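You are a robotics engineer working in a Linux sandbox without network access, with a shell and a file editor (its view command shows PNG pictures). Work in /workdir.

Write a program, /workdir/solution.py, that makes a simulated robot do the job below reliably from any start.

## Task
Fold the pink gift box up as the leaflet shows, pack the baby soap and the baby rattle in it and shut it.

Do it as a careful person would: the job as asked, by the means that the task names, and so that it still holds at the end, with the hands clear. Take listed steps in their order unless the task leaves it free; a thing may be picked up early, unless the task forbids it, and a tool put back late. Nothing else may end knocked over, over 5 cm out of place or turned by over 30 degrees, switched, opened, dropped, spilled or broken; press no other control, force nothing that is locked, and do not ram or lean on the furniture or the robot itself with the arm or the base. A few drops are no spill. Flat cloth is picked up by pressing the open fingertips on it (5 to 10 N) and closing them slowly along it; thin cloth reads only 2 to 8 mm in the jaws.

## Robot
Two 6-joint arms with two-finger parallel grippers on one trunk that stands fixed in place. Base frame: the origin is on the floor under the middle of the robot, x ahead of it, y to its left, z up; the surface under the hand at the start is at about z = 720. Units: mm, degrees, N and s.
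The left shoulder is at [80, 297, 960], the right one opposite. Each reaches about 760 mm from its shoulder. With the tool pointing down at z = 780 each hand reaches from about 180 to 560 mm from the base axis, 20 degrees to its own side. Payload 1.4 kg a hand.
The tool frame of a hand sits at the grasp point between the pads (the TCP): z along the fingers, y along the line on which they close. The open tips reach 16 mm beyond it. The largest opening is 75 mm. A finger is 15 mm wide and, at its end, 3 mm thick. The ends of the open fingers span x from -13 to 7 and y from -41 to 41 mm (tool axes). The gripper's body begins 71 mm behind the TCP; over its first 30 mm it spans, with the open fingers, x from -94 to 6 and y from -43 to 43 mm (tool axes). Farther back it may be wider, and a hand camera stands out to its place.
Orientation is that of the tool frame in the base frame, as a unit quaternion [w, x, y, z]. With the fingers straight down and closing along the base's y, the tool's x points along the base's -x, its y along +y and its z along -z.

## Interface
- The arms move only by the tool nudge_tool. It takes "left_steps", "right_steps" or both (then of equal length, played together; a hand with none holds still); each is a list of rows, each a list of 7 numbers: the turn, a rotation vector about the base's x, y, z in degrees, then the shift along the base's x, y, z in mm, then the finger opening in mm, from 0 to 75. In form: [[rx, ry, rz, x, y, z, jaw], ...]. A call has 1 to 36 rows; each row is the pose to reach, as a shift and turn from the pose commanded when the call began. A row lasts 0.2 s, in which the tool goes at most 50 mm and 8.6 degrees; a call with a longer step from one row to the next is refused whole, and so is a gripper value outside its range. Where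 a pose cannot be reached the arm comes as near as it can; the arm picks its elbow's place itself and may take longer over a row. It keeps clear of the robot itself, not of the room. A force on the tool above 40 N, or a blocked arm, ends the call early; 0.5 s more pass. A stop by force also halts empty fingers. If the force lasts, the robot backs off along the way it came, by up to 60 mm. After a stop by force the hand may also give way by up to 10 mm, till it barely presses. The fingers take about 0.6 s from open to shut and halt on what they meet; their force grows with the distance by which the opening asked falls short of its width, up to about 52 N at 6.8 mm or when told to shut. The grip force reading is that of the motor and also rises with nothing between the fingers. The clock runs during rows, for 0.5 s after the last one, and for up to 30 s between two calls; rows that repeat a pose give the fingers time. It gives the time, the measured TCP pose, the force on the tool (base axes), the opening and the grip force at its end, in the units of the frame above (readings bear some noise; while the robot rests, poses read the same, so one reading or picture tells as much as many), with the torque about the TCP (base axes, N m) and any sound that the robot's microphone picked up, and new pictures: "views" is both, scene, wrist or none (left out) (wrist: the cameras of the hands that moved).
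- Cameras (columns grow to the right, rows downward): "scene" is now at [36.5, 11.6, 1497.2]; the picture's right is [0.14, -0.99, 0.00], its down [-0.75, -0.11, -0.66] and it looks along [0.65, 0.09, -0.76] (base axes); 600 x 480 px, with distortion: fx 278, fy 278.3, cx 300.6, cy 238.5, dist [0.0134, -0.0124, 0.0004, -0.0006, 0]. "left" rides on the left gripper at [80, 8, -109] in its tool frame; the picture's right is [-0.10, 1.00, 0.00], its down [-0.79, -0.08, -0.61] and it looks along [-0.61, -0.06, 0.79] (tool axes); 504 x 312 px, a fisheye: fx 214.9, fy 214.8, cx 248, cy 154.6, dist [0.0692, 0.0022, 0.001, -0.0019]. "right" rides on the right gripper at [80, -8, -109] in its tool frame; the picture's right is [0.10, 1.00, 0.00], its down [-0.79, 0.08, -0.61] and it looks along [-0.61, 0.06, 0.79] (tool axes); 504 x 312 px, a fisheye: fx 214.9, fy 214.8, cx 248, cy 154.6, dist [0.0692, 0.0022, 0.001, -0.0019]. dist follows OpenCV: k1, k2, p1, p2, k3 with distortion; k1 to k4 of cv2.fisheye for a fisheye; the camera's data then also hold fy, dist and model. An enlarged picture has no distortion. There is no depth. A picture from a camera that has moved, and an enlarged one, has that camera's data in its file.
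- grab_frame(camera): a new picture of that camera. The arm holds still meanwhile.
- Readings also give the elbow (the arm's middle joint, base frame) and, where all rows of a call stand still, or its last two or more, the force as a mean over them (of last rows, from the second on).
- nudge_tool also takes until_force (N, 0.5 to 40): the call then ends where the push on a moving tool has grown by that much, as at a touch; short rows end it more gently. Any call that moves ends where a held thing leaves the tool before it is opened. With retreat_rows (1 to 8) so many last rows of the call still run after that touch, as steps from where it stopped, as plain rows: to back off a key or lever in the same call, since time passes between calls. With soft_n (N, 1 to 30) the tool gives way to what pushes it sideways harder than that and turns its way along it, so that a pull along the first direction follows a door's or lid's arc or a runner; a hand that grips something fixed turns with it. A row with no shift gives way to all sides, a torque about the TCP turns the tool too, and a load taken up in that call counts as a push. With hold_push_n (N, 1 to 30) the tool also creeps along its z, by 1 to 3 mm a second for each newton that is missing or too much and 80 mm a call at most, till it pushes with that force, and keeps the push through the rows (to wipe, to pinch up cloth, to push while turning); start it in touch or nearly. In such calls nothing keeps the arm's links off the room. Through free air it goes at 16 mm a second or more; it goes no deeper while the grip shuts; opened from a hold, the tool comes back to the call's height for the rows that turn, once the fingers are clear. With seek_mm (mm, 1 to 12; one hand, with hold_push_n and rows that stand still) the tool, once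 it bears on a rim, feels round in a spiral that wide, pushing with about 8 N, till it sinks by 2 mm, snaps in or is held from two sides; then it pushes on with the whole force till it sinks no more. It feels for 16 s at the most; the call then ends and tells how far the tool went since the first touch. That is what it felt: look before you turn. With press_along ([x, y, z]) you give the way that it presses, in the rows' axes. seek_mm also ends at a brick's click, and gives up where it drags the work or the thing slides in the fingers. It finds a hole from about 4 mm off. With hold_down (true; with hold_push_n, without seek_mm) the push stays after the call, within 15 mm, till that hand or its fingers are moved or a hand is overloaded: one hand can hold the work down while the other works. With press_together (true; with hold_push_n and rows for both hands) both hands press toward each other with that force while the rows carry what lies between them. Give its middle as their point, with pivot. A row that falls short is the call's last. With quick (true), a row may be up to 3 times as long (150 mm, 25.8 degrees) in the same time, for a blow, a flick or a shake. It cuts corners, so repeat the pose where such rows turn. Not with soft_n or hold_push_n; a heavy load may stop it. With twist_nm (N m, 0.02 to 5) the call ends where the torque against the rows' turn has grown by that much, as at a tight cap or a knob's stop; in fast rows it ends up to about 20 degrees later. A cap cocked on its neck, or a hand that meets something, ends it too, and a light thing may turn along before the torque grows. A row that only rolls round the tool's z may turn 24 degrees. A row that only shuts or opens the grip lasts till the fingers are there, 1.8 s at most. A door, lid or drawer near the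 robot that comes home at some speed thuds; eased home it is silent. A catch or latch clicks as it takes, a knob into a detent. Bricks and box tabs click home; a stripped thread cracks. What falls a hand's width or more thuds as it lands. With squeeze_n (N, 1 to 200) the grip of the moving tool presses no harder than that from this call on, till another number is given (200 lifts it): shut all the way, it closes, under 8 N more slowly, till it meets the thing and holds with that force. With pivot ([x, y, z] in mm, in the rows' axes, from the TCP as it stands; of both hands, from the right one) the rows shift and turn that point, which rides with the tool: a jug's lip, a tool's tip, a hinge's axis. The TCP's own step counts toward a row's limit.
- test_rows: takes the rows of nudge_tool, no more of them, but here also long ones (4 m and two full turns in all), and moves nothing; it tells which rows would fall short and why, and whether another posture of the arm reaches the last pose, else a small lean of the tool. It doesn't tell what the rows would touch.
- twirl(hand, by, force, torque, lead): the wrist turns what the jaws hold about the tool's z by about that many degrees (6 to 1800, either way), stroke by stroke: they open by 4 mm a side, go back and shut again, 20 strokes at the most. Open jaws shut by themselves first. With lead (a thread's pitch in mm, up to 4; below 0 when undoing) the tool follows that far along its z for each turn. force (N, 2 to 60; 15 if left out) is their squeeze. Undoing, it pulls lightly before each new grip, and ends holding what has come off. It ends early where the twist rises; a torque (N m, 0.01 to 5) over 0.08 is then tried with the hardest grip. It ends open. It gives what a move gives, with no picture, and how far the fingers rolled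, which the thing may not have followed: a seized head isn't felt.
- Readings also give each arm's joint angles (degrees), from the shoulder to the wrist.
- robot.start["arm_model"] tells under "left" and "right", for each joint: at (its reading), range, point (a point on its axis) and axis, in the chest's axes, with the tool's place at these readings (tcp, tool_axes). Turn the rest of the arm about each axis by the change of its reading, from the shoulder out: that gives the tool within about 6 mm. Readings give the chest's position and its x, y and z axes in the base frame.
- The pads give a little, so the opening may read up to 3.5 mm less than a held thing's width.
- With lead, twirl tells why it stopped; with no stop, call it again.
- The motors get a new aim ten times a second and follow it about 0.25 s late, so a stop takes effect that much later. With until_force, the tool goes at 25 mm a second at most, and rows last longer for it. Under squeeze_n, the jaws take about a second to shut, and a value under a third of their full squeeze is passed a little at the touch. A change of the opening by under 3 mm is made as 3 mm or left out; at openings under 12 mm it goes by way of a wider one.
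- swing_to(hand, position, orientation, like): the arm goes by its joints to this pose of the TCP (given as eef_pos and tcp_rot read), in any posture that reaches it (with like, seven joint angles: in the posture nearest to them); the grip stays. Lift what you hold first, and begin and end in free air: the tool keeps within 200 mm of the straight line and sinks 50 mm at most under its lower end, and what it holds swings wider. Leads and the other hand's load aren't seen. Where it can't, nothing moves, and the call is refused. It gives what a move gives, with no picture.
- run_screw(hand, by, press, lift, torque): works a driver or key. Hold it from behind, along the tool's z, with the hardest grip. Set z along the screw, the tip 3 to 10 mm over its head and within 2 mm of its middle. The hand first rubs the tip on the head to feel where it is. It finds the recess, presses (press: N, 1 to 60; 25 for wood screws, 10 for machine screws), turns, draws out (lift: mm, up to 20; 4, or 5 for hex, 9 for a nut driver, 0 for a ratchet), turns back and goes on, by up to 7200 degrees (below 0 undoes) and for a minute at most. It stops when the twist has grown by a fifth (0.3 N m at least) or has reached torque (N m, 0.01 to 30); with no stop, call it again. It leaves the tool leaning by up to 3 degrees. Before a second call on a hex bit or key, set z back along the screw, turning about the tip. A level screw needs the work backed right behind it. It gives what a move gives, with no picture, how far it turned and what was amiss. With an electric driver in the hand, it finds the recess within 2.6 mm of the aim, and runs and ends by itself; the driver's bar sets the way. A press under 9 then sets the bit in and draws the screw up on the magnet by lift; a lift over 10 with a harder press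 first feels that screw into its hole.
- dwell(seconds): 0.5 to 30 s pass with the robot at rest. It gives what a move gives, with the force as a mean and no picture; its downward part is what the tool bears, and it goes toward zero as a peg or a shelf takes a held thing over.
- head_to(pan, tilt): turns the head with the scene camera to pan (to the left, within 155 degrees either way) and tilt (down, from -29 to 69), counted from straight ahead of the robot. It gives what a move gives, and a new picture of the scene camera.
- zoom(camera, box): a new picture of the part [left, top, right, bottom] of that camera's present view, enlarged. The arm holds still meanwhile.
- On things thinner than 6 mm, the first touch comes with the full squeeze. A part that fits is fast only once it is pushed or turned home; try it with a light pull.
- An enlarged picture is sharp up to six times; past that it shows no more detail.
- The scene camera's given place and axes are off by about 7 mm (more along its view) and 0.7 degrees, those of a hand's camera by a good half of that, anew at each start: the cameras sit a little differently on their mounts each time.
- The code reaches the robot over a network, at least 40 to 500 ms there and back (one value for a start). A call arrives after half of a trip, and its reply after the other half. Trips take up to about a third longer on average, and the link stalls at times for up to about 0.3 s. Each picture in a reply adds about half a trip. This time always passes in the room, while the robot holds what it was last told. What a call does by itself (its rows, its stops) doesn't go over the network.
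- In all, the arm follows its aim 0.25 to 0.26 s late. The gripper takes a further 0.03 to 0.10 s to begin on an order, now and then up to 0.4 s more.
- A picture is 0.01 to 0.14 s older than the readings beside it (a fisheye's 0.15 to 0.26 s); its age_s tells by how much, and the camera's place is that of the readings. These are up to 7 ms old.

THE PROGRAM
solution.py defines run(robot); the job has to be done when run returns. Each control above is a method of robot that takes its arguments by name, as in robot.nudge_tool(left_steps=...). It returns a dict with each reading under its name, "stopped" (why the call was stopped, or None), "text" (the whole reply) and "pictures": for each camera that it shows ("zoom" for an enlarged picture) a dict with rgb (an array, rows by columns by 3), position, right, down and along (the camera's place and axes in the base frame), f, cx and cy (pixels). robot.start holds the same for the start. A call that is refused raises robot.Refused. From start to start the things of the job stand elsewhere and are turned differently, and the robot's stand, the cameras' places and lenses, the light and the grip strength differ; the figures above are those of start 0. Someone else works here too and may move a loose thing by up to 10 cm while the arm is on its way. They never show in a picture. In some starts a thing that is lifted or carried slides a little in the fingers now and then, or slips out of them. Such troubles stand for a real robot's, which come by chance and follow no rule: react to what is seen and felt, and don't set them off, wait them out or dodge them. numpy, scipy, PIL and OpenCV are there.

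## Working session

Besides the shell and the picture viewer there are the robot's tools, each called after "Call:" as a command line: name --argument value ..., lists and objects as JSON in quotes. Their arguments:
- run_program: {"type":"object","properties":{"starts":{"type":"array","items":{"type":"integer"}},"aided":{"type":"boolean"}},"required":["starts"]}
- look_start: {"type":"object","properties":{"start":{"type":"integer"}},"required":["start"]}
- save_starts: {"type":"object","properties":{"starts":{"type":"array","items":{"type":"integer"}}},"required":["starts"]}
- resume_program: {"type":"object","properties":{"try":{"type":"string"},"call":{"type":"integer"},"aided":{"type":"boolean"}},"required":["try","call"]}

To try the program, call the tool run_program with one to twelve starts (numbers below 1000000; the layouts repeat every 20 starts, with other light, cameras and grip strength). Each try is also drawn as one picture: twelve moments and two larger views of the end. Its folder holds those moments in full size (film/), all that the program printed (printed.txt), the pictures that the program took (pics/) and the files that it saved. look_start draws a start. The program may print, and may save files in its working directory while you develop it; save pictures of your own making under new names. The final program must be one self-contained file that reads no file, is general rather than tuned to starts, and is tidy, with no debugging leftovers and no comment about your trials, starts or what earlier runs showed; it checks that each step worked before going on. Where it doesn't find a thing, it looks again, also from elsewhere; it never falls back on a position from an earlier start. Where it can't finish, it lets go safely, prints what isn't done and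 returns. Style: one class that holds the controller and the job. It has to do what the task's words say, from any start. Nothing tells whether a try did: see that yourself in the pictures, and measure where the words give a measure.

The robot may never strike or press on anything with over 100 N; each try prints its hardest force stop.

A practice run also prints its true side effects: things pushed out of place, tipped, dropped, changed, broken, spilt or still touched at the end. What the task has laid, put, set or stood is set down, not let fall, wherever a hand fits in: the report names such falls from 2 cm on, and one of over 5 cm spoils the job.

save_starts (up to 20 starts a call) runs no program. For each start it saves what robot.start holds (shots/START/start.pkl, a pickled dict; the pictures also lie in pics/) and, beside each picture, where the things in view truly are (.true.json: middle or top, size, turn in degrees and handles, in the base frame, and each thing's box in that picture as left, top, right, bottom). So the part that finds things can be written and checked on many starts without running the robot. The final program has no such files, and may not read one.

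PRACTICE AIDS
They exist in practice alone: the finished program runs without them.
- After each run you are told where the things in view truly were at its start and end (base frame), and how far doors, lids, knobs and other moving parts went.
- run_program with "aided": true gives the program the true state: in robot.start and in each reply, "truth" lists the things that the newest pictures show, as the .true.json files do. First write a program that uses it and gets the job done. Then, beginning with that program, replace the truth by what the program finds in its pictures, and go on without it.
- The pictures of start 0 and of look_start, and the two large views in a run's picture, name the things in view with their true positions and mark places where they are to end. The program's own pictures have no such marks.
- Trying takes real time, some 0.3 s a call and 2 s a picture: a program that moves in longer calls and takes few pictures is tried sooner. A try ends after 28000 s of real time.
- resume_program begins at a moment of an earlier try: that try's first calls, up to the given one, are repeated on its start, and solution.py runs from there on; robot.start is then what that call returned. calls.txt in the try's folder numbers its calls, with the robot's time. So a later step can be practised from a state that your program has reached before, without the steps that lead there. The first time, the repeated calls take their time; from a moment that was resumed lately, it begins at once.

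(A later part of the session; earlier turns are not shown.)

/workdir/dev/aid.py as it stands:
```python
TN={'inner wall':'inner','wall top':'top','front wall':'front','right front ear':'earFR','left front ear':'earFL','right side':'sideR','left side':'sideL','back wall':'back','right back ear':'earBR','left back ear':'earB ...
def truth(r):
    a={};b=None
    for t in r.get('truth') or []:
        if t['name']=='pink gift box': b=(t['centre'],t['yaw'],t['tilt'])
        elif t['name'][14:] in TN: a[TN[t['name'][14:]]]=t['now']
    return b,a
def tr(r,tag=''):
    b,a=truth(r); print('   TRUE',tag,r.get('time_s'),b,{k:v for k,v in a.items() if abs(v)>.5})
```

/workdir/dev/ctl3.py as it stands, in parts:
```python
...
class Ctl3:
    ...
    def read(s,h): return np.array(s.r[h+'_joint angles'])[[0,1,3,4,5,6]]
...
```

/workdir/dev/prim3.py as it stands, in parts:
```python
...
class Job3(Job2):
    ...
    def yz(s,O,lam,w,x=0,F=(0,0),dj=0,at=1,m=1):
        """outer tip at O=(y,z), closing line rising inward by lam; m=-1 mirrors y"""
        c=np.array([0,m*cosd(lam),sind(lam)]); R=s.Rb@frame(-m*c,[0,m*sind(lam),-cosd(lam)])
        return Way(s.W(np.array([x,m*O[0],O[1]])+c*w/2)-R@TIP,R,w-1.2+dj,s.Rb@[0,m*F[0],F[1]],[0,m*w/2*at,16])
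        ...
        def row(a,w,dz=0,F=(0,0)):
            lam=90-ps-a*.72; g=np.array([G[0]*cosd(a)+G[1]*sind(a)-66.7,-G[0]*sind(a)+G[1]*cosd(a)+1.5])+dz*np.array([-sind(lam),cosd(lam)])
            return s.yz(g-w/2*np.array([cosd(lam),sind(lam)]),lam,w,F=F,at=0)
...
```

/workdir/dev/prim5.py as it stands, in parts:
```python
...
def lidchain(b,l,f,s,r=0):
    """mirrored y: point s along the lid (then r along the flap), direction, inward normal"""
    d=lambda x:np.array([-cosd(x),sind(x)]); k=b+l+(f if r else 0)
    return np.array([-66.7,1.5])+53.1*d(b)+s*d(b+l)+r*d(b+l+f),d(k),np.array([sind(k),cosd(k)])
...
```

```bash
cd /workdir && cat dev/prim4.py dev/prim5.py dev/e12.py dev/e13.py dev/dry.py
```

```text
class Job4(Job3):
    def fold(s,h,c,u,L,f,names,end=160,N=27,amax=64,hold=0,top=36,stages=7,amin=56,Mmax=20,goal=999):
        c=np.array([*c,0.]); U=np.array([*u,0.]); P=lambda a,z:c+U*a+UP*z
        def row(a,phi,w,dz=0,dj=0,**k):
            A=P(-a,3+3*max(0,sind(phi))+dz); return s.span(A,A+w*(U*cosd(phi)+UP*sind(phi)),f,j=w-1.2+dj,**k)
        face=lambda a,phi,t:a*cosd(phi)+L*cosd(t-phi)+1.5*sind(t-phi)-1.5*sind(phi)
        s.fly(h,row(20,-2.2,76.2,75))
        for stage in range(stages):
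            t0=sum(s.ang[n] for n in names); e=face(0,0,t0); a=min(amax,76.2-e-4); w=a+e
            s.go(h,[row(a,-2.2,76.2,10)],v=20); s.go(h,[row(a,-2.2,76.2),row(a,-2.2,76.2,N=N-6,M=6)],v=3.4)
            if t0>25:
                rows=[]; over=a>44; up=top+2*over
                for k in np.linspace(0,1,9):
                    t=t0+(90+up-t0)*k; ph=up*max(0,(k-.25)/.75); rows.append(row(a,ph,face(a,ph,t),N=N-5,M=4*k))
                r=a*sind(up)+1; s.go(h,rows,squeeze_n=25); s.st('flat',h); back=[]
                if over:
                    last=a>amin; e1=end if last else 145; ts=np.linspace(134,e1,2+int((e1-136)/6))
                    for t in ts:
                        M=min(Mmax,8+(t-134)*.67)
                        B=np.array([r*cosd(t)+1.5*sind(t)+a,r*sind(t)-1.5*cosd(t)-2.5]); phi=np.degrees(np.arctan2(B[1],B[0]))
                        w=row(a,phi,np.linalg.norm(B),N=27-M,M=M); back.append(w.but(F=w.F-s.Rb@U*.1*M))
                    s.go(h,back+back[-1:]); s.st(('over',e1),h)
                    if last: s.r=s.robot.dwell(seconds=hold); s.st('held',h)
                s.go(h,back[-2::-2]+rows[::-1][:7:2]+[row(a,0,76.2,N=N-8),row(a,0,76.2),row(a,0,76.2,8)],v=10,w=6); s.st('rest',h)
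                if a>amin or s.ang[names[0]]>goal: s.go(h,[row(a,0,76.2,80)],v=15); return
                continue
            s.go(h,[row(a,-2.2,w,dj=-4,N=N-6,M=6),row(a,-2.2,w,dj=-9,N=N-6,M=6),row(a,-2.2,w,dj=-9,N=N-6,M=6)],squeeze_n=13 if t0<6 else 10); s.st('sq',h)
            a=s.r[h+'_opening']+1.2-e; hh=L*sind(t0+2); rows=[]
            for phi in np.linspace(-2.2,top,11)[1:]:
                d=min(45,np.degrees(np.arcsin(min(1,(hh+a*sind(phi))/L)))); rows.append(row(a,phi,face(a,phi,phi+d),dj=-8,N=N-4*phi/top))
            s.go(h,rows); s.st(('  phi',top),h); j=s.r[h+'_opening']
            if j<rows[-1].j+3 and t0>10: s.go(h,[row(a,top,face(a,top,top+88),N=N-4,M=3)],v=4); s.st('on',h); j=s.r[h+'_opening']
            s.go(h,[row(a,top,j+1.2,N=N-5),row(a,top-8,76.2,N=N-8),row(a,8,76.2,N=N-10),row(a,8,76.2),row(a,8,76.2,8)],v=8,w=6); s.st('open',h)
def chain(a,t,i,r):
    d=lambda x:np.array([-cosd(x),sind(x)]); k=a+t+i
    return np.array([-66.7,1.5])+53.2*d(a)+6.7*d(a+t)+r*d(k),d(k),np.array([sind(k),cosd(k)])
class Job5(Job4):
    def push_over(s,h):
        t0,i0=s.ang['top'],s.ang['inner']; one=lambda O,F=(0,0),lam=45:s.yz(O,lam,46.2,F=F)
        E=chain(0,t0,i0,51.1)[0]
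        def row(a,t,i,lap,F,lam=45):
            P,u,n=chain(a,t,i,51.1)
            if a+t+i<45: u=np.array([-cosd(45),sind(45)]); n=np.array([sind(45),cosd(45)])
            O=P-lap*u-2*n; O[1]=max(O[1],5); return one(O,F*n,lam)
        s.fly(h,one((E[0]-25,70))); s.go(h,[one((E[0]-15,7))],v=15); s.go(h,[one((E[0]-5,5)),row(0,t0,i0,12,.5)],v=4); s.st('under',h)
        s.go(h,[row(a,t0,i0,l,F) for a,l,F in((8,14,2),(16,17,2.5),(30,22,3))]); s.st('30',h); s.snap()
        s.go(h,[row(a,t0,i0,26,3.3) for a in(45,60,75,90)]); s.st('up',h); s.snap()
        for ts in((0,15,30),(45,60),(75,90)):
            s.go(h,[row(90,t0+t*(90-t0)/90,i0,26,9) for t in ts]); s.st(('top',ts[-1]),h)
        s.snap()
        s.go(h,[row(90,90,i0+15,26,9)]*3); s.st('more',h)
        s.go(h,[row(90,70,i0,26,5),row(90,45,i0,26,2),row(70,45,i0,26,1),row(45,45,i0,26,0),row(30,45,i0,26,0)],v=10); s.st('rest',h); s.snap()
    def roll_over(s,h):
        one=lambda O,F=(0,0):s.yz(O,45,76.2,F=F)
        s.go(h,[one((-140,60))],v=15); s.go(h,[one((-118,22)),one((-100,24),(2,1)),one((-92,29),(3,2)),one((-80,36),(5,2)),one((-69,40),(7,0))]); s.st('up',h)
        def two(I,zo,F,dj=0):
            d=np.array(I)-(-68.2,zo); return s.yz((-68.2,zo),np.degrees(np.arctan2(d[1],d[0])),np.linalg.norm(d),F=F,dj=dj)
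        s.go(h,[two((-26,72),36,(6.5,0)),two((-27,57),36,(4,-3))],squeeze_n=45); s.st('90',h)
        s.go(h,[two((-27,43),34,(3,-5)),two((-30,26),26,(3,-6))]); s.st('135',h)
        s.go(h,[two((-33,16),16,(3,-5)),two((-36,10),10,(3,-4))]); s.st('150',h)
        s.go(h,[two((-44,9),9,(2,-3))]); s.st('160',h)
        s.go(h,[two((-57,9),9,(2,-2),-9)]*2,squeeze_n=200); s.st('180',h)
        s.go(h,[two((-58,10),10,(2,0),-9)]*2,squeeze_n=8); s.st('light',h)
        s.go(h,[two((-53,10),10,(0,0),4)]*2); s.st('open',h)
        s.go(h,[two((-53,10),10,(0,0),4).but(UP*80)],v=15); s.st('away',h)
def lidchain(b,l,f,s,r=0):
    """mirrored y: point s along the lid (then r along the flap), direction, inward normal"""
    d=lambda x:np.array([-cosd(x),sind(x)]); k=b+l+(f if r else 0)
    return np.array([-66.7,1.5])+53.1*d(b)+s*d(b+l)+r*d(b+l+f),d(k),np.array([sind(k),cosd(k)])
class Job6(Job5):
    def clamp(s,h):
        w=lambda z,j,**k:s.yz((-63.3-j/2,z),0,j,**k)
        s.fly(h,w(85,36)); s.go(h,[w(22,36)],v=15); s.go(h,[w(22,10,dj=-9)]*2,squeeze_n=40)
        s.go(h,[w(22,10,dj=-9,F=(0,-10)).but(at=[0,-45,16])]); s.st('clamp',h)
    def unclamp(s,h):
        w=s.H[h].way.but(F=Z3); s.go(h,[w,w,w.but(j=36)]); s.go(h,[w.but(UP*70,j=36)],v=15)
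    def lift_lid(s,h):
        f=s.ang['flap']
        def row(b,w,dz=0,F=0):
            P,u,n=lidchain(b,0,f-b*.1,122.8,20+dz); return s.yz(P-n*w/2,90-b*.9-f,w,F=F*lidchain(b,0,0,0)[2],at=0,m=-1)
        s.fly(h,row(0,35,60)); s.go(h,[row(0,35),row(0,2.4),row(0,2.4)],v=12,squeeze_n=25); s.st('gripped',h)
        s.go(h,[row(b,2.4,F=2) for b in (10,20,30,40,46,46,46)],v=10); s.st('lifted',h); s.snap()
        s.go(h,[row(b,2.4) for b in (35,20)]+[row(20,35),row(20,35,45)],v=12); s.st('rest',h)
    def lidpush(s,b,l,r,N,V=0,H=0,lam=55,gap=0):
        P,u,n=lidchain(b,l,0,r); w=5.2
        if b+l<54:
            P=lidchain(b,l,0,122.8)[0]; u=np.array([-cosd(54),sind(54)]); P=P-u*(122.8-r); m=np.array([sind(54),cosd(54)])
        else: m=n
        I=P-m*(3+gap); return s.yz(I-w*np.array([cosd(lam),sind(lam)]),lam,w,F=N*n+[H,-V],at=0,m=-1)
    def raise_back(s,h):
        b0=s.ang['back']; l=s.ang['lid']
        s.fly(h,s.lidpush(b0,l,90,0,gap=45).but(UP*50)); s.go(h,[s.lidpush(b0,l,90,0,gap=25),s.lidpush(b0,l,90,0)],v=12); s.st('under',h)
        s.go(h,[s.lidpush(b,l,90,2.2) for b in (b0+8,40,55)],v=10); s.st('55',h)
        s.go(h,[s.lidpush(b,l,85,2.5) for b in (65,75,85,90)]+[s.lidpush(90,l+8,85,3)],v=10); s.st('up',h); s.snap()
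        s.r=s.robot.dwell(seconds=5)
        s.go(h,[s.lidpush(b,l,85,N) for b,N in((80,1.5),(65,.5),(54,0))]+[s.lidpush(54,l,85,0,gap=40)],v=12); s.st('rest',h)
    def backstop(s,h):
        w=s.yz((-112,0),46,61); s.fly(h,w.but(UP*60+s.Rb@[0,-15,0])); s.go(h,[w.but(UP*8)],v=15); s.go(h,[w,w.but(F=-UP*13)],v=3); s.st('stop',h)
    def shut(s,h):
        b0=s.ang['back']; l=s.ang['lid']; r=60
        s.go(h,[s.lidpush(max(b0,54),l,r,0,gap=25),s.lidpush(max(b0,54),l,r,0)],v=12)
        s.go(h,[s.lidpush(b,l,r,(b-50)/13,V=(b-50)/25) for b in (65,75,85,90)]); s.st('up',h); s.snap()
        for ls in ((15,30),(40,50),(60,68),(75,82),(90,)):
            s.go(h,[s.lidpush(90,k,r,5.5,V=2*cosd(k),H=2*sind(k),lam=55-k/4) for k in ls]); s.st(('lid',ls[-1]),h); s.snap()
        s.go(h,[s.lidpush(90,90,r,18,H=2,lam=32)]); s.st('press',h)
        s.go(h,[s.lidpush(90,90,r,0,lam=32),s.lidpush(90,90,r,0,lam=32).but(UP*70)],v=10); s.st('off',h); s.snap()
def run(robot):
    s=Job5(robot)
    try: job(s,robot)
    finally: s.dump()
def job(s,robot):
    s.keep(robot.head_to(pan=0,tilt=62)); s.fly('right',s.park('right'))
    s.drag('left',(0,0),(375,40),180,Rz(180)@DOWN)
    s.fold('left',(0,-123.2),(0,-1),54.5,-1,['top','inner'],stages=1); s.go('left',[s.H['left'].way.but(UP*70)],v=15)
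    for sx,name in ((1,'sideR'),(-1,'sideL')): s.fold('left',(86.5*sx,-45),(sx,0),53.3,sx,[name],end=162,hold=6)
    s.hold('left',(20,-86),Rx(20)@frame([0,-1,0],-UP),j=4,N=18)
    s.fork('right',1,1,-1); s.fork('right',-1,1,1); s.unhold('left'); s.fly('left',s.park('left'))
    s.hold('right',(0,200),frame([0,-1,0],-UP))
    s.fork('left',1,-1,-1); s.fork('left',-1,-1,1); s.unhold('right'); s.fly('right',s.park('right')); s.fly('left',s.park('left')); s.snap(); s.st('ears')
    s.hold('right',(11,22),Rz(14)@frame([-1,0,0],-UP)@Ry(28),j=4,N=20); s.st('holder','right')
    s.push_over('left'); s.roll_over('left'); s.unhold('right'); s.fly('right',s.park('right')); s.fly('left',s.park('left')); s.snap(); s.st('end')
def run(robot):
    s=Job6(robot)
    try: job(s,robot)
    finally: s.dump()
def job(s,robot):
    def rest(tag): s.fly('right',s.park('right')); s.fly('left',s.park('left')); s.snap(); s.st(tag)
    s.sync(); s.st('start')
    s.hold('right',(11,22),Rz(14)@frame([-1,0,0],-UP)@Ry(28),j=4,N=20)
    s.push_over('left'); s.roll_over('left'); s.unhold('right'); rest('front')
    for sx,name in ((1,'wingR'),(-1,'wingL')): s.fold('right',(82*sx,195),(sx,0),45.3,-sx,[name],end=160,hold=5,amin=49,Mmax=10)
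    s.fold('right',(0,242.6),(0,1),43.6,1,['flap'],goal=50); rest('wings')
    s.fold('right',(0,242.6),(0,1),43.6,1,['flap'],end=172,hold=8,amin=49,Mmax=12); rest('flap')
    s.clamp('left'); s.lift_lid('right'); s.raise_back('right'); s.unclamp('left')
    s.backstop('left'); s.shut('right'); s.unhold('left'); rest('end')
# offline dry run of solution.py: kinematic fake robot
import pickle,sys,numpy as np
src=open('/workdir/solution.py').read(); G={}; exec(src,G)
S=pickle.load(open('/workdir/shots/0/start.pkl','rb'))
class Fake:
    def __init__(s):
        s.start=dict(S); s.n=0
        s.start['truth']=[dict(name='pink gift box',centre=[float(a) for a in sys.argv[1:3]]+[721],yaw=float(sys.argv[3]),tilt=0)]+[dict(name='pink gift box '+k,now=float(sys.argv[4])) for k in G['TN']]
        for t in s.start['truth'][1:]:
            if 'ear' in t['name'] or 'top' in t['name'] or t['name'].endswith('lid'): t['now']=0.
            if 'back wall' in t['name'] or 'inner' in t['name']: t['now']=20.
        s.start['stopped']=None; s.start['text']='time_s'; s.start['left_opening']=s.start['right_opening']=67.
    def __getattr__(s,k):
        def f(**kw): s.n+=1; return dict(s.start,pictures={})
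        return f
G['Job'].st=lambda *a,**k:None; G['Job'].dump=lambda s:None
r=Fake(); G['run'](r); print('ok',r.n)
```

```bash
cd /workdir && python3 - <<'E'
s=open('dev/prim5.py').read()
s=s.replace("return s.yz(P-n*w/2,90-b*.9-f,w,F=F*lidchain(b,0,0,0)[2],at=0,m=-1)","return s.yz(P-n*w/2,max(-24,90-b*.9-f),w,F=F*lidchain(b,0,0,0)[2],at=0,m=-1)")
s=s.replace("P,u,n=lidchain(b,0,f-b*.1,122.8,20+dz)","P,u,n=lidchain(b,0,min(f-b*.1,114-b),122.8,20+dz)")
s=s.replace("for b in (10,20,30,40,46,46,46)],v=10)","for b in (10,20,30,38,38,38)],v=10)").replace("for b in (35,20)]+[row(20,35),row(20,35,45)]","for b in (28,14)]+[row(14,35),row(14,35,45)]")
open('dev/prim5.py','w').write(s)
E
./b.sh dev/base.py dev/st0.py dev/ctl3.py dev/aid.py dev/prim.py dev/prim2.py dev/prim3.py dev/prim4.py dev/prim5.py dev/e13.py; python3 dev/dry.py 372 44 178 100 2>&1 | tail -8; python3 dev/dry.py 372 44 178 62 2>&1 | tail -4
```

```text
ok 113
ok 112
```

Call:
resume_program --try "031_start0" --call 108 --aided true

```text
start 0: the program crashed; ended at 662 s after 134 calls; force stops 1, the hardest at 41 N; side effects: gift box flap is still touched; gift box right front ear is still touched; gift box inner is still touched; picture: runs/032_start0/film.png
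truly, at the start (base frame, mm): pink gift box middle [429.0, 115.0, 721.0], turned 178.0 degrees; baby soap middle [547.0, 313.0, 729.0], turned 113.0 degrees; pink gift box inside top [429.0, 113.0, 723.0], turned 178.0 degrees; baby rattle middle [533.0, -309.0, 729.0], turned 130.0 degrees; pink gift box inner wall middle [434.0, 268.0, 721.0], turned to -0.0 degrees (shut 90.0, open 0.0); pink gift box wall top middle [433.0, 238.0, 721.0], turned to -0.0 degrees (shut 90.0, open 0.0); pink gift box front wall middle [432.0, 208.0, 721.0], turned to -0.0 degrees (shut 90.0, open 0.0); pink gift box right front ear middle [319.0, 211.0, 721.0], turned to -0.0 degrees (shut 90.0, open 0.0); pink gift box left front ear middle [545.0, 204.0, 721.0], turned to -0.0 degrees (shut 90.0, open 0.0); pink gift box right side middle [316.0, 119.0, 721.0], turned to -0.0 degrees (shut 90.0, open 0.0); pink gift box left side middle [542.0, 112.0, 721.0], turned to -0.0 degrees (shut 90.0, open 0.0); pink gift box back wall middle [426.0, 22.0, 721.0], turned to -0.0 degrees (shut 90.0, open 0.0); pink gift box right back ear middle [313.0, 26.0, 721.0], turned to 0.0 degrees (shut 90.0, open 0.0); pink gift box left back ear middle [539.0, 19.0, 721.0], turned to 0.0 degrees (shut 90.0, open 0.0); pink gift box lid middle [423.0, -66.0, 721.0], turned to -0.0 degrees (shut 90.0, open 0.0); pink gift box right lid wing middle [321.0, -66.0, 721.0], turned to 0.0 degrees (shut 90.0, open 0.0)
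truly, at the end (base frame, mm): pink gift box middle [401.0, 62.0, 752.0], turned 176.0 degrees; baby soap middle [547.0, 313.0, 729.0], turned 113.0 degrees; pink gift box inside top [401.0, 61.0, 754.0], turned 176.0 degrees; baby rattle middle [533.0, -309.0, 729.0], turned 130.0 degrees; pink gift box lid flap middle [387.0, -137.0, 733.0], turned to 72.3 degrees (shut 90.0, open 0.0); pink gift box right front ear middle [350.0, 132.0, 746.0], turned to 92.9 degrees (shut 90.0, open 0.0); pink gift box inner wall middle [408.0, 159.0, 744.0], turned to 90.2 degrees (shut 90.0, open 0.0); pink gift box lid middle [391.0, -77.0, 771.0], turned to -92.1 degrees (shut 90.0, open 0.0); pink gift box front wall middle [408.0, 147.0, 721.0], turned to 26.8 degrees (shut 90.0, open 0.0); pink gift box right side middle [317.0, 80.0, 775.0], turned to 92.0 degrees (shut 90.0, open 0.0); pink gift box wall top middle [410.0, 176.0, 724.0], turned to 46.9 degrees (shut 90.0, open 0.0); pink gift box right lid wing middle [309.0, -88.0, 781.0], turned to 93.0 degrees (shut 90.0, open 0.0); pink gift box left front ear middle [463.0, 124.0, 748.0], turned to 92.7 degrees (shut 90.0, open 0.0); pink gift box left lid wing middle [470.0, -99.0, 781.0], turned to 96.3 degrees (shut 90.0, open 0.0); pink gift box right back ear middle [342.0, 20.0, 803.0], turned to 87.8 degrees (shut 90.0, open 0.0); pink gift box left side middle [489.0, 67.0, 775.0], turned to 89.5 degrees (shut 90.0, open 0.0)
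truly, parts that move: pink gift box inner wall turns from 90 (shut) to 0 (open) degrees: -0 at the start, -0 to 110.4 on the way, 90.2 at the end; pink gift box wall top turns from 90 (shut) to 0 (open) degrees: -0 at the start, -0 to 97.8 on the way, 46.9 at the end; pink gift box front wall turns from 90 (shut) to 0 (open) degrees: -0 at the start, -0.1 to 90.5 on the way, 26.8 at the end; pink gift box right front ear turns from 90 (shut) to 0 (open) degrees: -0 at the start, -36.3 to 155.4 on the way, 92.9 at the end; pink gift box left front ear turns from 90 (shut) to 0 (open) degrees: -0 at the start, -52.5 to 153.7 on the way, 92.7 at the end; pink gift box right side turns from 90 (shut) to 0 (open) degrees: -0 at the start, -0 to 148.7 on the way, 92 at the end; pink gift box left side turns from 90 (shut) to 0 (open) degrees: -0 at the start, -0 to 152.9 on the way, 89.5 at the end; pink gift box back wall turns from 90 (shut) to 0 (open) degrees: -0 at the start, -12.4 to 19.5 on the way, 10 at the end
held thing left the tool; the commanded pose is now the measured one']
under 104 [ 15.8 246.6   5.2] [ 16.4 249.6   0.2] j 4.7 7.9 F [ -4 -13  13] [377  16] 177 3 flap=30.6 top=63.0 lid=-2.9 front=2.6 back=-2.5
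NOTE ['stopped in row 7 (right hand): the held thing left the tool; the commanded pose is now the measured one']
55 106 [ 15.  185.1 120.5] [ 15.2 187.7 116.6] j 3.5 2.9 F [ 1 -4 -1] [380  52] 178 59 flap=54.6 inner=36.0 top=71.1 earFR=85.4 lid=-71.5 front=52.5 earFL=85.8 sideR=87.4 back=-8.7 sideL=87.9
up 107 [ 17.5  98.  101.6] [ 17.9 101.7  97.6] j 4.3 6.4 F [ -8 -11   0] [381  67] 178 72 flap=94.2 top=74.2 earFR=87.9 lid=-140.0 front=60.7 earFL=94.7 back=17.0 sideL=86.0
NOTE ['stopped in row 4 (right hand): the held thing left the tool; the commanded pose is now the measured one']
rest 109 [ 13.9 159.9  84. ] [ 14.1 162.8  79.9] j 3.9 3.3 F [-6  1  1] [382  44] 179 52 flap=74.8 inner=37.8 top=71.0 earFR=84.6 lid=-104.0 front=43.3 earFL=83.9 sideR=87.5 back=11.0 sideL=86.3
stop 114 [ 30.1 -69.9  49.8] [ 20.1 -37.6  97.5] j 57.3 0.0 F [-1  8 32] [400  65] 175 41 flap=61.7 inner=92.2 top=33.0 earFR=112.0 lid=-87.8 front=41.4 earFL=112.6 sideL=87.3
NOTE ['stops so far: 1, the hardest at 41 N', 'stopped in row 14 (right hand): the force on the tool passed its limit at 41 N (the readings are from after the stop); the commanded pose is now the measured one']
Traceback (most recent call last):
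  File "solution.py", line 449, in run
    try: job(s,robot)
         ~~~^^^^^^^^^
  File "solution.py", line 460, in job
    s.backstop('left'); s.shut('right'); s.unhold('left'); rest('end')
                        ~~~~~~^^^^^^^^^
  File "solution.py", line 441, in shut
    s.go(h,[s.lidpush(max(b0,54),l,r,0,gap=25),s.lidpush(max(b0,54),l,r,0)],v=12)
    ~~~~^^^^^^^^^^^^^^^^^^^^^^^^^^^^^^^^^^^^^^^^^^^^^^^^^^^^^^^^^^^^^^^^^^^^^^^^^
  File "solution.py", line 171, in go
    def go(s,h,ways,v=6,w=4,**kw): return s.play({h:s.line(h,ways,v,w)},**kw)
                                          ~~~~~~^^^^^^^^^^^^^^^^^^^^^^^^^^^^^
  File "solution.py", line 169, in play
    elif 'out of reach' in s.r['text'] or s.r['stopped']: raise RuntimeError('short')
                                                          ^^^^^^^^^^^^^^^^^^^^^^^^^^^
RuntimeError: short
```

```bash
cd /workdir && cut -c1-260 runs/032_start0/printed.txt | head -80; ls runs/032_start0/pics | head -50
```

```text
start 0  [372  43] 178  
under 6 [   3.7 -166.1    4.5] [   3.8 -133.5   37. ] j 44.9 0.1 F [ 4  1 -2] [372  44] 178  earBR=88.5 earBL=86.4 sideL=90.1
30 7 [   4.3 -141.6   51.8] [   3.9 -109.2   84.9] j 45.2 1.2 F [ 4  4 -2] [372  44] 178  inner=24.8 top=8.7 front=21.1
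up 8 [  2.4 -56.8  88.7] [  2.9 -25.  122.5] j 45.2 0.2 F [3 2 0] [372  44] 178  inner=21.4 top=6.6 earFR=89.2 front=86.8 earFL=89.3 sideL=88.3
('top', 30) 9 [  2.9 -36.3  79.7] [  3.8  -5.1 113.6] j 44.9 0.1 F [0 3 5] [372  44] 178  inner=33.9 top=24.1 earFR=91.1 front=90.5 earFL=90.1
('top', 60) 10 [  2.6 -31.5  58.7] [ 3.7  0.6 91.3] j 44.5 0.1 F [0 0 6] [372  44] 178  inner=34.3 top=64.2 earFR=91.6 front=87.6 earFL=89.4
('top', 90) 11 [  2.3 -37.   41.9] [ 2.8 -3.9 73.3] j 44.5 0.1 F [ 0 -3  9] [372  44] 178  inner=38.7 top=90.2 earFR=89.4 front=87.3 sideR=89.6 sideL=89.6
more 12 [  1.4 -37.4  42.1] [ 1.5 -4.9 73.8] j 44.1 0.2 F [ 0 -5 13] [372  44] 178  inner=37.4 top=90.7
rest 13 [   1.7 -117.1   60.4] [  0.9 -84.7  93.1] j 44.9 0.2 F [-5  0  3] [372  44] 178  inner=18.6 top=49.2 earFR=85.9 front=44.0 earFL=86.4 sideR=89.2
up 15 [  2.4 -65.8  38.7] [  3.2 -13.   93.5] j 74.9 1.6 F [ 0  7 -3] [372  44] 178  earFR=90.3 front=90.5 earFL=90.3 sideR=87.9 sideL=89.1
90 16 [  1.8 -66.   38.7] [  1.9 -25.2  60.8] j 45.2 1.1 F [-1  5  2] [372  44] 178  inner=23.1 top=66.4
135 17 [  0.8 -66.4  23.9] [  1.  -27.4  24.5] j 37.8 3.5 F [-3  5  7] [372  44] 178  inner=41.0 top=96.8 earFL=90.0 sideR=89.9 sideL=89.9
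NOTE ['stopped in row 4 (left hand): the held thing left the tool; the commanded pose is now the measured one']
150 19 [  0.6 -66.4   8.1] [  0.5 -36.    8.3] j 29.2 3.4 F [1 1 6] [372  44] 178  inner=59.5 top=97.6
160 20 [  0.1 -66.8   5.3] [ -0.1 -42.2   5.6] j 23.4 3.8 F [ 4 -1  2] [372  44] 178  inner=78.6 top=86.0 earFR=89.5 front=88.8 earFL=89.5
180 21 [ -0.9 -66.7   5.7] [ -0.9 -56.5   5.7] j 9.0 17.1 F [ 5 -3 -1] [372  44] 178  inner=110.4 top=69.6 front=90.0
light 22 [ -0.3 -67.4   5.2] [ -0.4 -57.2   5.1] j 9.0 16.3 F [ 5 -2 -3] [372  44] 178  
open 23 [  2.3 -69.2   9.1] [  2.3 -50.1   9. ] j 17.9 0.1 F [-4  1  0] [372  44] 178  inner=108.8
away 24 [ -0.7 -68.8  89.3] [ -0.7 -49.7  89.3] j 17.9 0.2 F [ 0  1 -2] [372  44] 178  
front 27  [372  44] 178  
sq 31 [125.4 201.2   0.2] [ 61.9 201.    2.4] j 62.4 0.1 F [-4  0 29] [372  44] 178  inner=108.2
('  phi', 36) 32 [109.2 198.8  36. ] [ 65.8 199.3   4.7] j 52.3 5.1 F [-3 -1 25] [372  44] 178  wingR=49.9
open 33 [140.4 190.4  22. ] [ 65.  191.9  12.3] j 74.9 0.1 F [ 0 -1 -2] [373  44] 179  inner=107.7 wingR=21.1
sq 36 [124.7 202.9  -0.1] [ 57.3 202.9   1.9] j 66.3 13.9 F [-4  1 29] [372  44] 179  inner=107.0
('  phi', 36) 37 [ 93.6 200.2  30.2] [ 57.7 200.5   4.6] j 42.9 0.0 F [-3 -2 24] [372  44] 179  inner=106.7 wingR=94.3
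on 38 [ 77.2 201.3  19.4] [ 57.7 201.2   5.2] j 23.0 0.1 F [-5  0 28] [372  44] 179  wingR=120.9
open 39 [127.1 194.5  22.1] [ 51.6 194.6  12.9] j 74.9 0.1 F [ 0 -1 -3] [372  44] 179  inner=106.3 wingR=62.1
flat 42 [ 67.8 201.4  28.4] [ 37.8 202.    4.6] j 37.1 0.1 F [-5 -2 27] [372  45] 179  inner=105.9 wingR=125.9
('over', 160) 43 [ 60.  201.8  14. ] [ 40.  201.7   4.1] j 21.1 0.0 F [ 0  0 24] [372  45] 179  wingR=158.5
held 43 [ 59.5 201.2  14.3] [ 39.5 201.1   4.5] j 21.1 0.1 F [ 0  0 24] [372  45] 179  inner=63.3 earFR=86.8 earFL=87.4 sideR=89.3
rest 44 [106.2 193.8  11.1] [ 30.1 194.   11.9] j 74.9 0.0 F [ 0 -1 -2] [372  45] 179  wingR=93.2 front=51.9
sq 49 [-51.9 194.9   2. ] [-125.9  195.2   -0.6] j 72.9 14.1 F [ 3  1 25] [372  45] 179  wingL=0.8
('  phi', 36) 50 [-58.9 197.1   3.4] [-106.3  196.7   36.9] j 56.9 2.5 F [ 6 -1 15] [371  45] 178  wingL=55.3
open 51 [-55.4 197.5   7.6] [-130.8  196.8   17.9] j 74.9 0.1 F [ 0  0 -2] [370  46] 178  wingL=25.6
flat 54 [-56.6 196.8   0.4] [-75.9 196.1  14.3] j 22.6 0.2 F [ 4 -1 26] [369  46] 177  wingL=119.3
rest 55 [-52.8 194.9  10.9] [-128.9  195.3   10.6] j 74.9 0.1 F [ 1  0 -2] [369  47] 177  wingL=60.3
flat 58 [-26.2 202.    1. ] [-58.8 201.   25.1] j 39.4 0.1 F [ 0  0 31] [369  47] 177  wingL=129.9
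('over', 145) 59 [-29.3 202.2   4. ] [-52.9 201.9  19.3] j 26.9 0.0 F [ 1  0 22] [369  47] 177  wingL=151.3
rest 60 [-30.9 196.8   6.7] [-107.   196.3    5.4] j 74.9 0.1 F [-2  1 -3] [369  47] 177  wingL=79.1
flat 63 [-12.4 203.6   0.8] [-51.6 202.3  29.3] j 47.2 0.0 F [ 1  0 31] [369  47] 177  wingL=133.8
('over', 160) 64 [-14.5 204.5   0.4] [-40.4 204.1  12.2] j 27.3 0.1 F [-1  0 28] [369  47] 177  wingL=163.0
held 64 [-14.5 204.9   0.5] [-40.5 204.5  12.1] j 27.3 0.1 F [-2  0 28] [369  47] 177  
rest 65 [-21.  195.1  12.3] [-97.1 194.7  11.9] j 74.9 0.1 F [-1  0 -2] [369  47] 177  wingL=96.4
sq 70 [  4.1 216.3   1.7] [  4.4 287.2  -0.2] j 69.8 10.9 F [-2 -3 31] [369  46] 177  top=53.2
('  phi', 36) 71 [  4.7 219.4   4.5] [  3.6 266.6  39.6] j 57.7 5.1 F [-3 -1 25] [369  46] 177  flap=57.8
open 72 [ -1.3 220.2  11.2] [ -2.6 295.1  21.7] j 74.5 0.1 F [ 1  1 -2] [374  49] 176  flap=25.4
flat 75 [  6.5 220.    5.4] [  5.5 240.4  21.1] j 24.6 0.0 F [-3 -4 29] [374  49] 176  flap=116.8
rest 76 [ -0.5 213.2   9.7] [ -0.8 289.3  10. ] j 74.9 0.1 F [ 0  0 -2] [374  49] 176  flap=58.5
wings 79  [374  49] 176  front=51.1
flat 83 [  3.7 193.8   5.4] [  2.7 223.2  27.9] j 35.9 0.1 F [-3 -3 30] [374  48] 176  flap=129.4
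('over', 145) 84 [  2.9 197.    5.2] [  2.8 220.8  21.6] j 27.7 0.0 F [ 2  1 26] [374  48] 176  flap=145.1
rest 85 [ -0.5 194.8  10.8] [ -0.6 270.5  10.8] j 74.5 0.1 F [ 0  0 -2] [374  48] 176  flap=75.9
flat 88 [  4.1 182.9   5.5] [  3.  218.2  33.2] j 43.7 0.1 F [-3 -1 28] [374  47] 176  flap=131.5
('over', 172) 89 [  3.1 186.2   2.9] [  3.4 208.7   7.4] j 21.8 6.0 F [ 1  1 25] [374  47] 176  flap=172.0
held 89 [  3.6 186.1   2.5] [  3.8 208.7   7.1] j 21.8 5.4 F [ 0  1 25] [374  47] 176  
rest 90 [  0.2 185.1  11.1] [  0.3 260.8  10.8] j 74.5 0.0 F [-1  1 -2] [374  48] 176  flap=103.2
flap 93  [374  48] 176  
clamp 97 [   7.8 -122.4    6.6] [   7.8 -118.5    6.4] j 2.7 52.5 F [ 2 -1  9] [373  -1] 176 1 flap=102.9 inner=37.3 top=58.3 earFR=84.6 front=0.6 earFL=84.4 back=-1.1 earBL=85.9
gripped 99 [  3.9 240.2  16. ] [  3.8 243.6  16.8] j 2.3 27.1 F [0 1 3] [373  -1] 176 1 
lifted 100 [  2.4 213.2 136.4] [  2.3 216.3 137.9] j 2.3 27.3 F [ 0 -4 -1] [373   4] 176 23 flap=92.8 front=22.7 back=0.7
rest 101 [ -2.7 188.9  95.3] [ -2.5 220.7 109.2] j 33.5 0.0 F [ 0 -2 -2] [372  -1] 176  flap=103.2 inner=36.9 top=59.0 front=0.0 back=-0.2
NOTE ['stopped in row 14 (right hand): the held thing left the tool; the commanded pose is now the measured one']
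under 104 [ 15.8 246.6   5.2] [ 16.4 249.6   0.2] j 4.7 7.9 F [ -4 -13  13] [377  16] 177 3 flap=30.6 top=63.0 lid=-2.9 front=2.6 back=-2.5
NOTE ['stopped in row 7 (right hand): the held thing left the tool; the commanded pose is now the measured one']
55 106 [ 15.  185.1 120.5] [ 15.2 187.7 116.6] j 3.5 2.9 F [ 1 -4 -1] [380  52] 178 59 flap=54.6 inner=36.0 top=71.1 earFR=85.4 lid=-71.5 front=52.5 earFL=85.8 sideR=87.4 back=-8.7 sideL=87.9
up 107 [ 17.5  98.  101.6] [ 17.9 101.7  97.6] j 4.3 6.4 F [ -8 -11   0] [381  67] 178 72 flap=94.2 top=74.2 earFR=87.9 lid=-140.0 front=60.7 earFL=94.7 back=17.0 sideL=86.0
NOTE ['stopped in row 4 (right hand): the held thing left the tool; the commanded pose is now the measured one']
rest 109 [ 13.9 159.9  84. ] [ 14.1 162.8  79.9] j 3.9 3.3 F [-6  1  1] [382  44] 179 52 flap=74.8 inner=37.8 top=71.0 earFR=84.6 lid=-104.0 front=43.3 earFL=83.9 sideR=87.5 back=11.0 sideL=86.3
stop 114 [ 30.1 -69.9  49.8] [ 20.1 -37.6  97.5] j 57.3 0.0 F [-1  8 32] [400  65] 175 41 flap=61.7 inner=92.2 top=33.0 earFR=112.0 lid=-87.8 front=41.4 earFL=112.6 sideL=87.3
NOTE ['stops so far: 1, the hardest at 41 N', 'stopped in row 14 (right hand): the force on the tool passed its limit at 41 N (the readings are from after the stop); the commanded pose is now the measured one']
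Traceback (most recent call last):
  File "solution.py", line 449, in run
    try: job(s,robot)
         ~~~^^^^^^^^^
  File "solution.py", line 460, in job
    s.backstop('left'); s.shut('right'); s.unhold('left'); rest('end')
141_zoom.json
141_zoom.png
144_scene.json
144_scene.png
153_zoom.json
153_zoom.png
155_zoom.json
155_zoom.png
159_zoom.json
159_zoom.png
162_zoom.json
162_zoom.png
181_zoom.json
181_zoom.png
242_zoom.json
242_zoom.png
259_zoom.json
259_zoom.png
268_zoom.json
268_zoom.png
277_zoom.json
277_zoom.png
```

View /workdir/runs/032_start0/film.png

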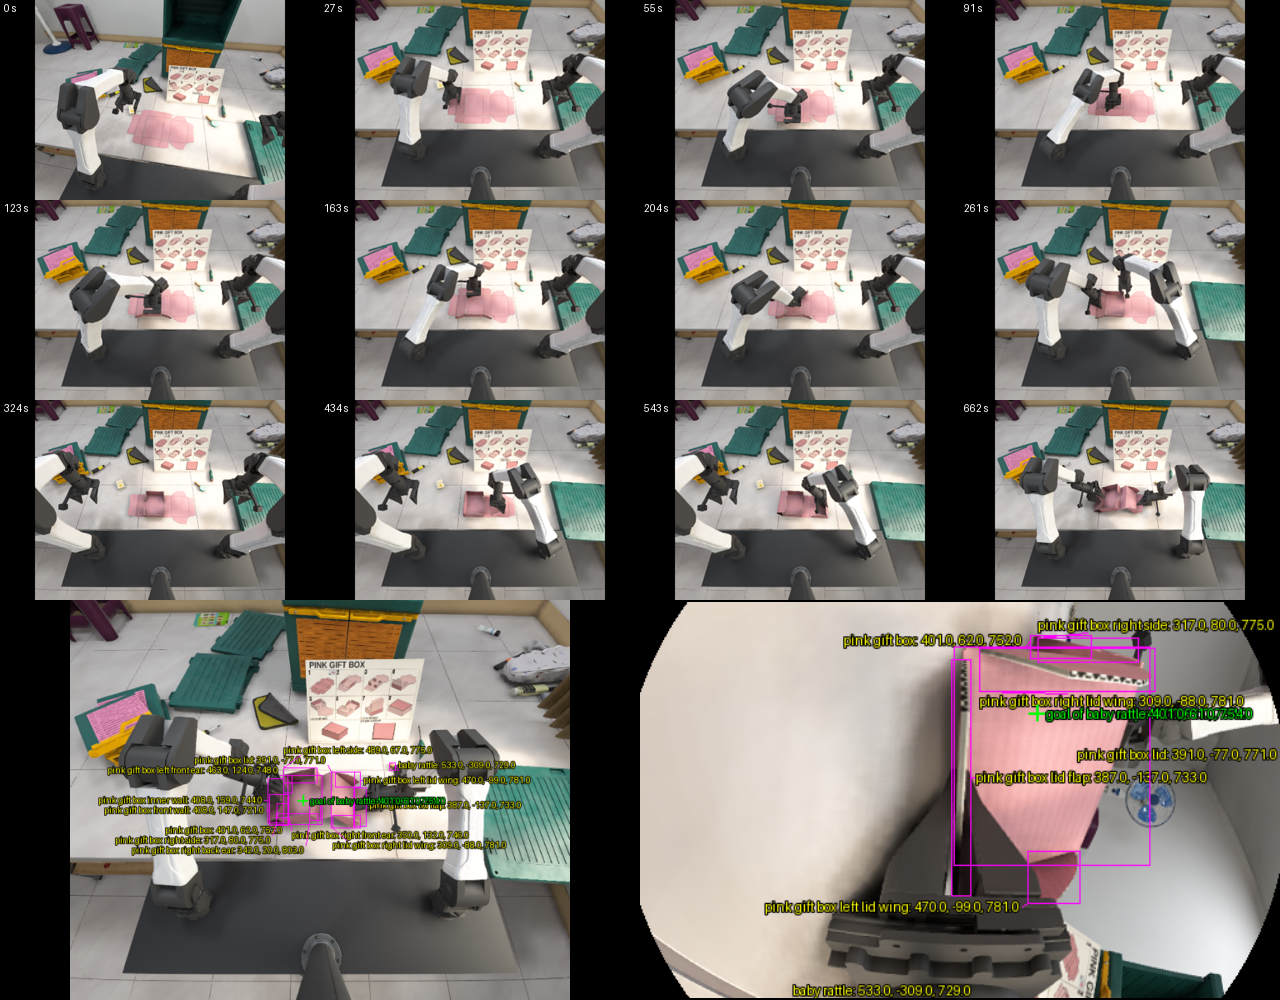

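```bash
cd /workdir && cut -c1-220 runs/031_start0/printed.txt | tail -24; ls runs/031_start0; grep -n "def roll_over" -A16 runs/031_start0/solution.py 2>/dev/null | tail -18; cat dev/model.py | head -40
```

```text
180 125 [  0.7 -66.1  19.6] [  0.5 -50.5  20.1] j 14.4 46.3 F [ 2  3 11] [372  44] 178  inner=98.3 top=72.3 front=90.4 earFR=89.9 earFL=89.9
home 126 [  1.2 -66.1  19. ] [  1.1 -56.3  19.2] j 8.6 42.4 F [ 0  2 16] [372  44] 178  inner=107.7 front=89.9 earFR=89.6 earFL=89.6
NOTE ['heard: click, click', 'stops so far: 1, the hardest at 40 N', 'stopped in row 3 (left hand): the force on the tool passed its limit at 40 N (the readings are from after the stop); the commanded pose is now the mea
Traceback (most recent call last):
  File "solution.py", line 407, in run
    try: job(s,robot)
         ~~~^^^^^^^^^
  File "solution.py", line 419, in job
    s.push_over('left'); s.roll_over('left'); s.unhold('right'); s.fly('right',s.park('right')); s.fly('left',s.park('left')); s.snap(); s.st('end')
                         ~~~~~~~~~~~^^^^^^^^
  File "solution.py", line 403, in roll_over
    s.go(h,[two((-48,14),14,(0,0))]*2); s.st('open',h)
    ~~~~^^^^^^^^^^^^^^^^^^^^^^^^^^^^^^
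  File "solution.py", line 171, in go
    def go(s,h,ways,v=6,w=4,**kw): return s.play({h:s.line(h,ways,v,w)},**kw)
                                          ~~~~~~^^^^^^^^^^^^^^^^^^^^^^^^^^^^^
  File "solution.py", line 169, in play
    elif 'out of reach' in s.r['text'] or s.r['stopped']: raise RuntimeError('short')
                                                          ^^^^^^^^^^^^^^^^^^^^^^^^^^^
RuntimeError: short
calls.txt
film
film.png
log.pkl
pics
pics.pkl
printed.txt
solution.py
--
392:    def roll_over(s,h):
393-        one=lambda O,F=(0,0):s.yz(O,45,76.2,F=F)
394-        s.go(h,[one((-140,60))],v=15); s.go(h,[one((-118,22)),one((-100,24),(2,1)),one((-92,29),(3,2)),one((-80,36),(5,2)),one((-69,40),(7,0))]); s.st('up',h)
395-        def two(I,zo,F,dj=0):
396-            d=np.array(I)-(-68.2,zo); return s.yz((-68.2,zo),np.degrees(np.arctan2(d[1],d[0])),np.linalg.norm(d),F=F,dj=dj)
397-        s.go(h,[two((-26,72),36,(6.5,0)),two((-27,57),36,(4,-3))],squeeze_n=45); s.st('90',h)
398-        s.go(h,[two((-27,43),34,(3,-5)),two((-32,27),27,(3,-6))]); s.st('135',h)
399-        s.go(h,[two((-43,18),18,(3,-6))]); s.st('160',h); s.snap()
400-        s.go(h,[two((-50,14),14,(3,-5))]); s.st('170',h)
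401-        s.go(h,[two((-57,13),13,(3,-5),-2)]); s.st('180',h)
402-        s.go(h,[two((-58,12),12,(3,-8),-7)]*2); s.st('home',h); s.snap()
403-        s.go(h,[two((-48,14),14,(0,0))]*2); s.st('open',h)
404-        s.go(h,[two((-48,14),14,(0,0)).but(UP*80)],v=15); s.st('away',h)
405-def run(robot):
406-    s=Job5(robot)
407-    try: job(s,robot)
408-    finally: s.dump()
TH=3.0; TABLE=720.
def _mirror(half): return half+[(-x,y) for x,y in half[::-1]]
def _panels():
    P={'base':(None,None,None,[(86.5,-66.7),(86.5,66.7),(-86.5,66.7),(-86.5,-66.7)],[])}
    for k,sx in (('R',1),('L',-1)):
        P['side'+k]=('base',(86.5*sx,0),(0,-sx),[(86.5*sx,-63.6),(139.8*sx,-63.6),(139.8*sx,63.6),(86.5*sx,63.6)],[1])
        for e,sy in (('F',-1),('B',1)):
            P['ear'+e+k]=('side'+k,(0,63.4*sy),(sy,0),[(x*sx,y*sy) for x,y in ((90,63.4),(90,122.4),(128,122.4),(138,103),(138,63.4))],[0,1,2,3])
    P['front']=('base',(0,-66.7),(-1,0),_mirror([(86.6,-66.7),(88.2,-72),(88.2,-119.9)]),[1,3])
    P['top']=('front',(0,-119.9),(-1,0),_mirror([(83.6,-119.9),(83.3,-126.6)]),[])
    P['inner']=('top',(0,-126.6),(-1,0),_mirror([(83.3,-126.6),(80.6,-177.7),(65,-177.7),(63.5,-180.7),(31.5,-180.7),(30,-177.7)]),[0,1,3,5,7,9,10])
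    P['back']=('base',(0,66.7),(1,0),_mirror([(86.4,66.7),(86.4,119.8)]),[0,2])
    P['lid']=('back',(0,119.8),(1,0),_mirror([(82.3,119.8),(82.3,242.6)]),[])
    for k,sx in (('R',1),('L',-1)):
        P['wing'+k]=('lid',(82*sx,0),(0,-sx),[(x*sx,y) for x,y in ((82.3,125.7),(91.9,127.4),(101.2,133.3),(109.8,143.3),(118.4,156.5),(127.3,174.5),(127.3,217.4),(82.3,235.2))],[0,1,2,3,4,5,6])
    P['flap']=('lid',(0,242.6),(1,0),_mirror([(78,242.6),(66.7,286.2)]),[0,1,2])
    return P
PANELS=_panels(); NAMES=list(PANELS)
SLOTS=[[(29.3*s,-62.7),(66*s,-62.7),(66*s,-58),(29.3*s,-58)] for s in (1,-1)]
def frames(ang):
    """Place of each panel in the box frame: flat point -> R @ point + t."""
    F={}
    for n,(par,piv,ax,_,_) in PANELS.items():
        if par is None: F[n]=(np.eye(3),np.zeros(3)); continue
        R=cv2.Rodrigues(np.array([*ax,0.])*np.radians(ang.get(n,0.)))[0]; p=np.array([*piv,TH/2])
        Rp,tp=F[par]; F[n]=(Rp@R,Rp@(p-R@p)+tp)
    return F
def inside(poly,x,y):
    c=np.zeros(x.shape,bool)
    for (x0,y0),(x1,y1) in zip(poly,poly[1:]+poly[:1]):
        if y0!=y1: c^=((y0>y)!=(y1>y))&(x<x0+(y-y0)*(x1-x0)/(y1-y0))
    return c
def _samples(step=4.):
    out=[]
    def add(n,poly,edges,hole=False):
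        a=np.array(poly,float); b=np.roll(a,-1,0); sg=np.sign((a[:,0]*b[:,1]-a[:,1]*b[:,0]).sum())*(-1 if hole else 1)
        for i in edges:
            d=b[i]-a[i]; L=np.linalg.norm(d); d/=L; m=max(1,int(L/step))
            for k in range(m): out.append([NAMES.index(n),*(a[i]+d*L*(k+.5)/m),*d,sg*d[1],-sg*d[0]])
    for n,v in PANELS.items(): add(n,v[3],v[4])
```

```bash
cd /workdir && python3 - <<'E'
import pickle,numpy as np
exec(open('dev/aid.py').read())
L=pickle.load(open('runs/031_start0/log.pkl','rb'))
for c,r in L[-7:]:
    b,a=truth(r)
    print(r['time_s'],r['left_eef_pos'],r['left_ft_force'],r['left_wrist_torque'],r['left_opening'],r['left_finger_force'],'R',r['right_ft_force'],b,{k:a.get(k) for k in('front','top','inner')})
print(L[-1][1]['text'])
print([t for t in L[-1][1]['truth'] if 'inner' in t['name'] or t['name']=='pink gift box'])
E
tail -8 runs/031_start0/calls.txt | cut -c1-600
```

```text
366.7 [372.6, 90.7, 758.9] [-3.2, 5.5, 6.2] [-0.02, -0.03, -0.02] 35.5 3.2 R [-3.0, -2.8, 25.1] ([372.0, 44.0, 721.0], 178.0, 0) {'front': 90.4, 'top': 96.8, 'inner': 42.5}
368.2 [373.3, 97.8, 755.5] [-1.3, -0.9, 1.0] [0.02, -0.03, -0.04] 23.4 5.5 R [-0.7, -1.9, 3.7] ([372.0, 44.0, 721.0], 178.0, 0) {'front': 90.4, 'top': 97.7, 'inner': 59.7}
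369.5 [373.1, 97.1, 753.9] [0.8, 2.0, 12.7] [0.03, 0.01, 0.04] 23.8 6.7 R [-3.4, -3.6, 26.7] ([372.0, 44.0, 721.0], 178.0, 0) {'front': 90.4, 'top': 97.6, 'inner': 59.8}
371.1 [373.5, 98.8, 753.5] [1.6, 0.4, 14.3] [-0.24, -0.23, 0.14] 20.7 27.2 R [-3.1, -3.4, 26.9] ([372.0, 44.0, 721.0], 178.0, 0) {'front': 90.0, 'top': 89.7, 'inner': 71.5}
372.8 [373.9, 101.8, 754.1] [2.2, 3.4, 10.6] [-0.48, -0.15, 0.12] 14.4 46.3 R [-1.5, -5.3, 27.0] ([372.0, 44.0, 721.0], 178.0, 0) {'front': 90.4, 'top': 72.3, 'inner': 98.3}
374.4 [373.6, 104.9, 752.6] [0.5, 2.0, 16.0] [0.26, 0.14, 0.02] 8.6 42.4 R [-2.4, -3.7, 26.4] ([372.0, 44.0, 721.0], 178.0, 0) {'front': 89.9, 'top': 72.5, 'inner': 107.7}
375.9 [373.8, 102.6, 739.0] [-0.1, 0.1, 0.5] [0.02, -0.01, 0.0] 19.9 0.2 R [-0.1, -2.0, 3.6] ([372.0, 44.0, 721.0], 178.0, 0) {'front': 89.5, 'top': 80.8, 'inner': 98.3}
time_s: 375.9
left_eef_pos: [373.8, 102.6, 739.0]
left_tcp_rot: [-0.006, 0.019, 1.0, 0.0]
left_ft_force: [-0.1, 0.1, 0.5]
left_wrist_torque: [0.02, -0.01, 0.0]
left_opening: 19.9
left_finger_force: 0.2
left_joint angles: [29.0, 47.9, 0.0, 94.8, 38.0, 89.7, 26.8]
left_elbow: [249.0, 195.0, 1136.8]
right_eef_pos: [365.0, 13.2, 742.1]
right_tcp_rot: [-0.217, 0.618, 0.741, 0.147]
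right_ft_force: [-0.1, -2.0, 3.6]
right_wrist_torque: [-0.08, -0.06, -0.01]
right_opening: 4.7
right_finger_force: 0.0
right_joint angles: [30.2, 48.9, 0.0, 106.2, 16.8, 60.7, 111.9]
right_elbow: [248.9, -190.1, 1134.0]
left joints allow a turn about the tool's z of: [60.0, -90.0]
chest position: [-0.2, -0.1, 959.9]
chest axes: [[1.0, 0.0, 0.0001], [0.0, 1.0, 0.0001], [-0.0001, -0.0001, 1.0]]
head pan, tilt: [0.0, 62.0]
heard: click, click
stops so far: 1, the hardest at 40 N
stopped in row 3 (left hand): the force on the tool passed its limit at 40 N (the readings are from after the stop); the commanded pose is now the measured one
[{'name': 'pink gift box', 'centre': [372.0, 44.0, 721.0], 'size': [173.0, 133.0, 3.0], 'yaw': 178.0, 'tilt': 0, 'foot_top_z': [720.0, 723.0]}, {'name': 'pink gift box inner wall', 'centre': [374.0, 103.0, 749.0], 'handles': [[374.0, 103.0, 731.0]], 'moves': 'turns', 'axis': [1.0, -0.03, 0.0], 'pivot': [374.0, 104.0, 776.0], 'now': 98.3, 'shut_open': [90.0, 0.0]}]
130 368.2 s nudge_tool
131 369.5 s nudge_tool
132 369.6 s zoom
133 371.1 s nudge_tool
134 372.8 s nudge_tool
135 374.4 s nudge_tool
136 374.6 s zoom
137 375.9 s nudge_tool
```

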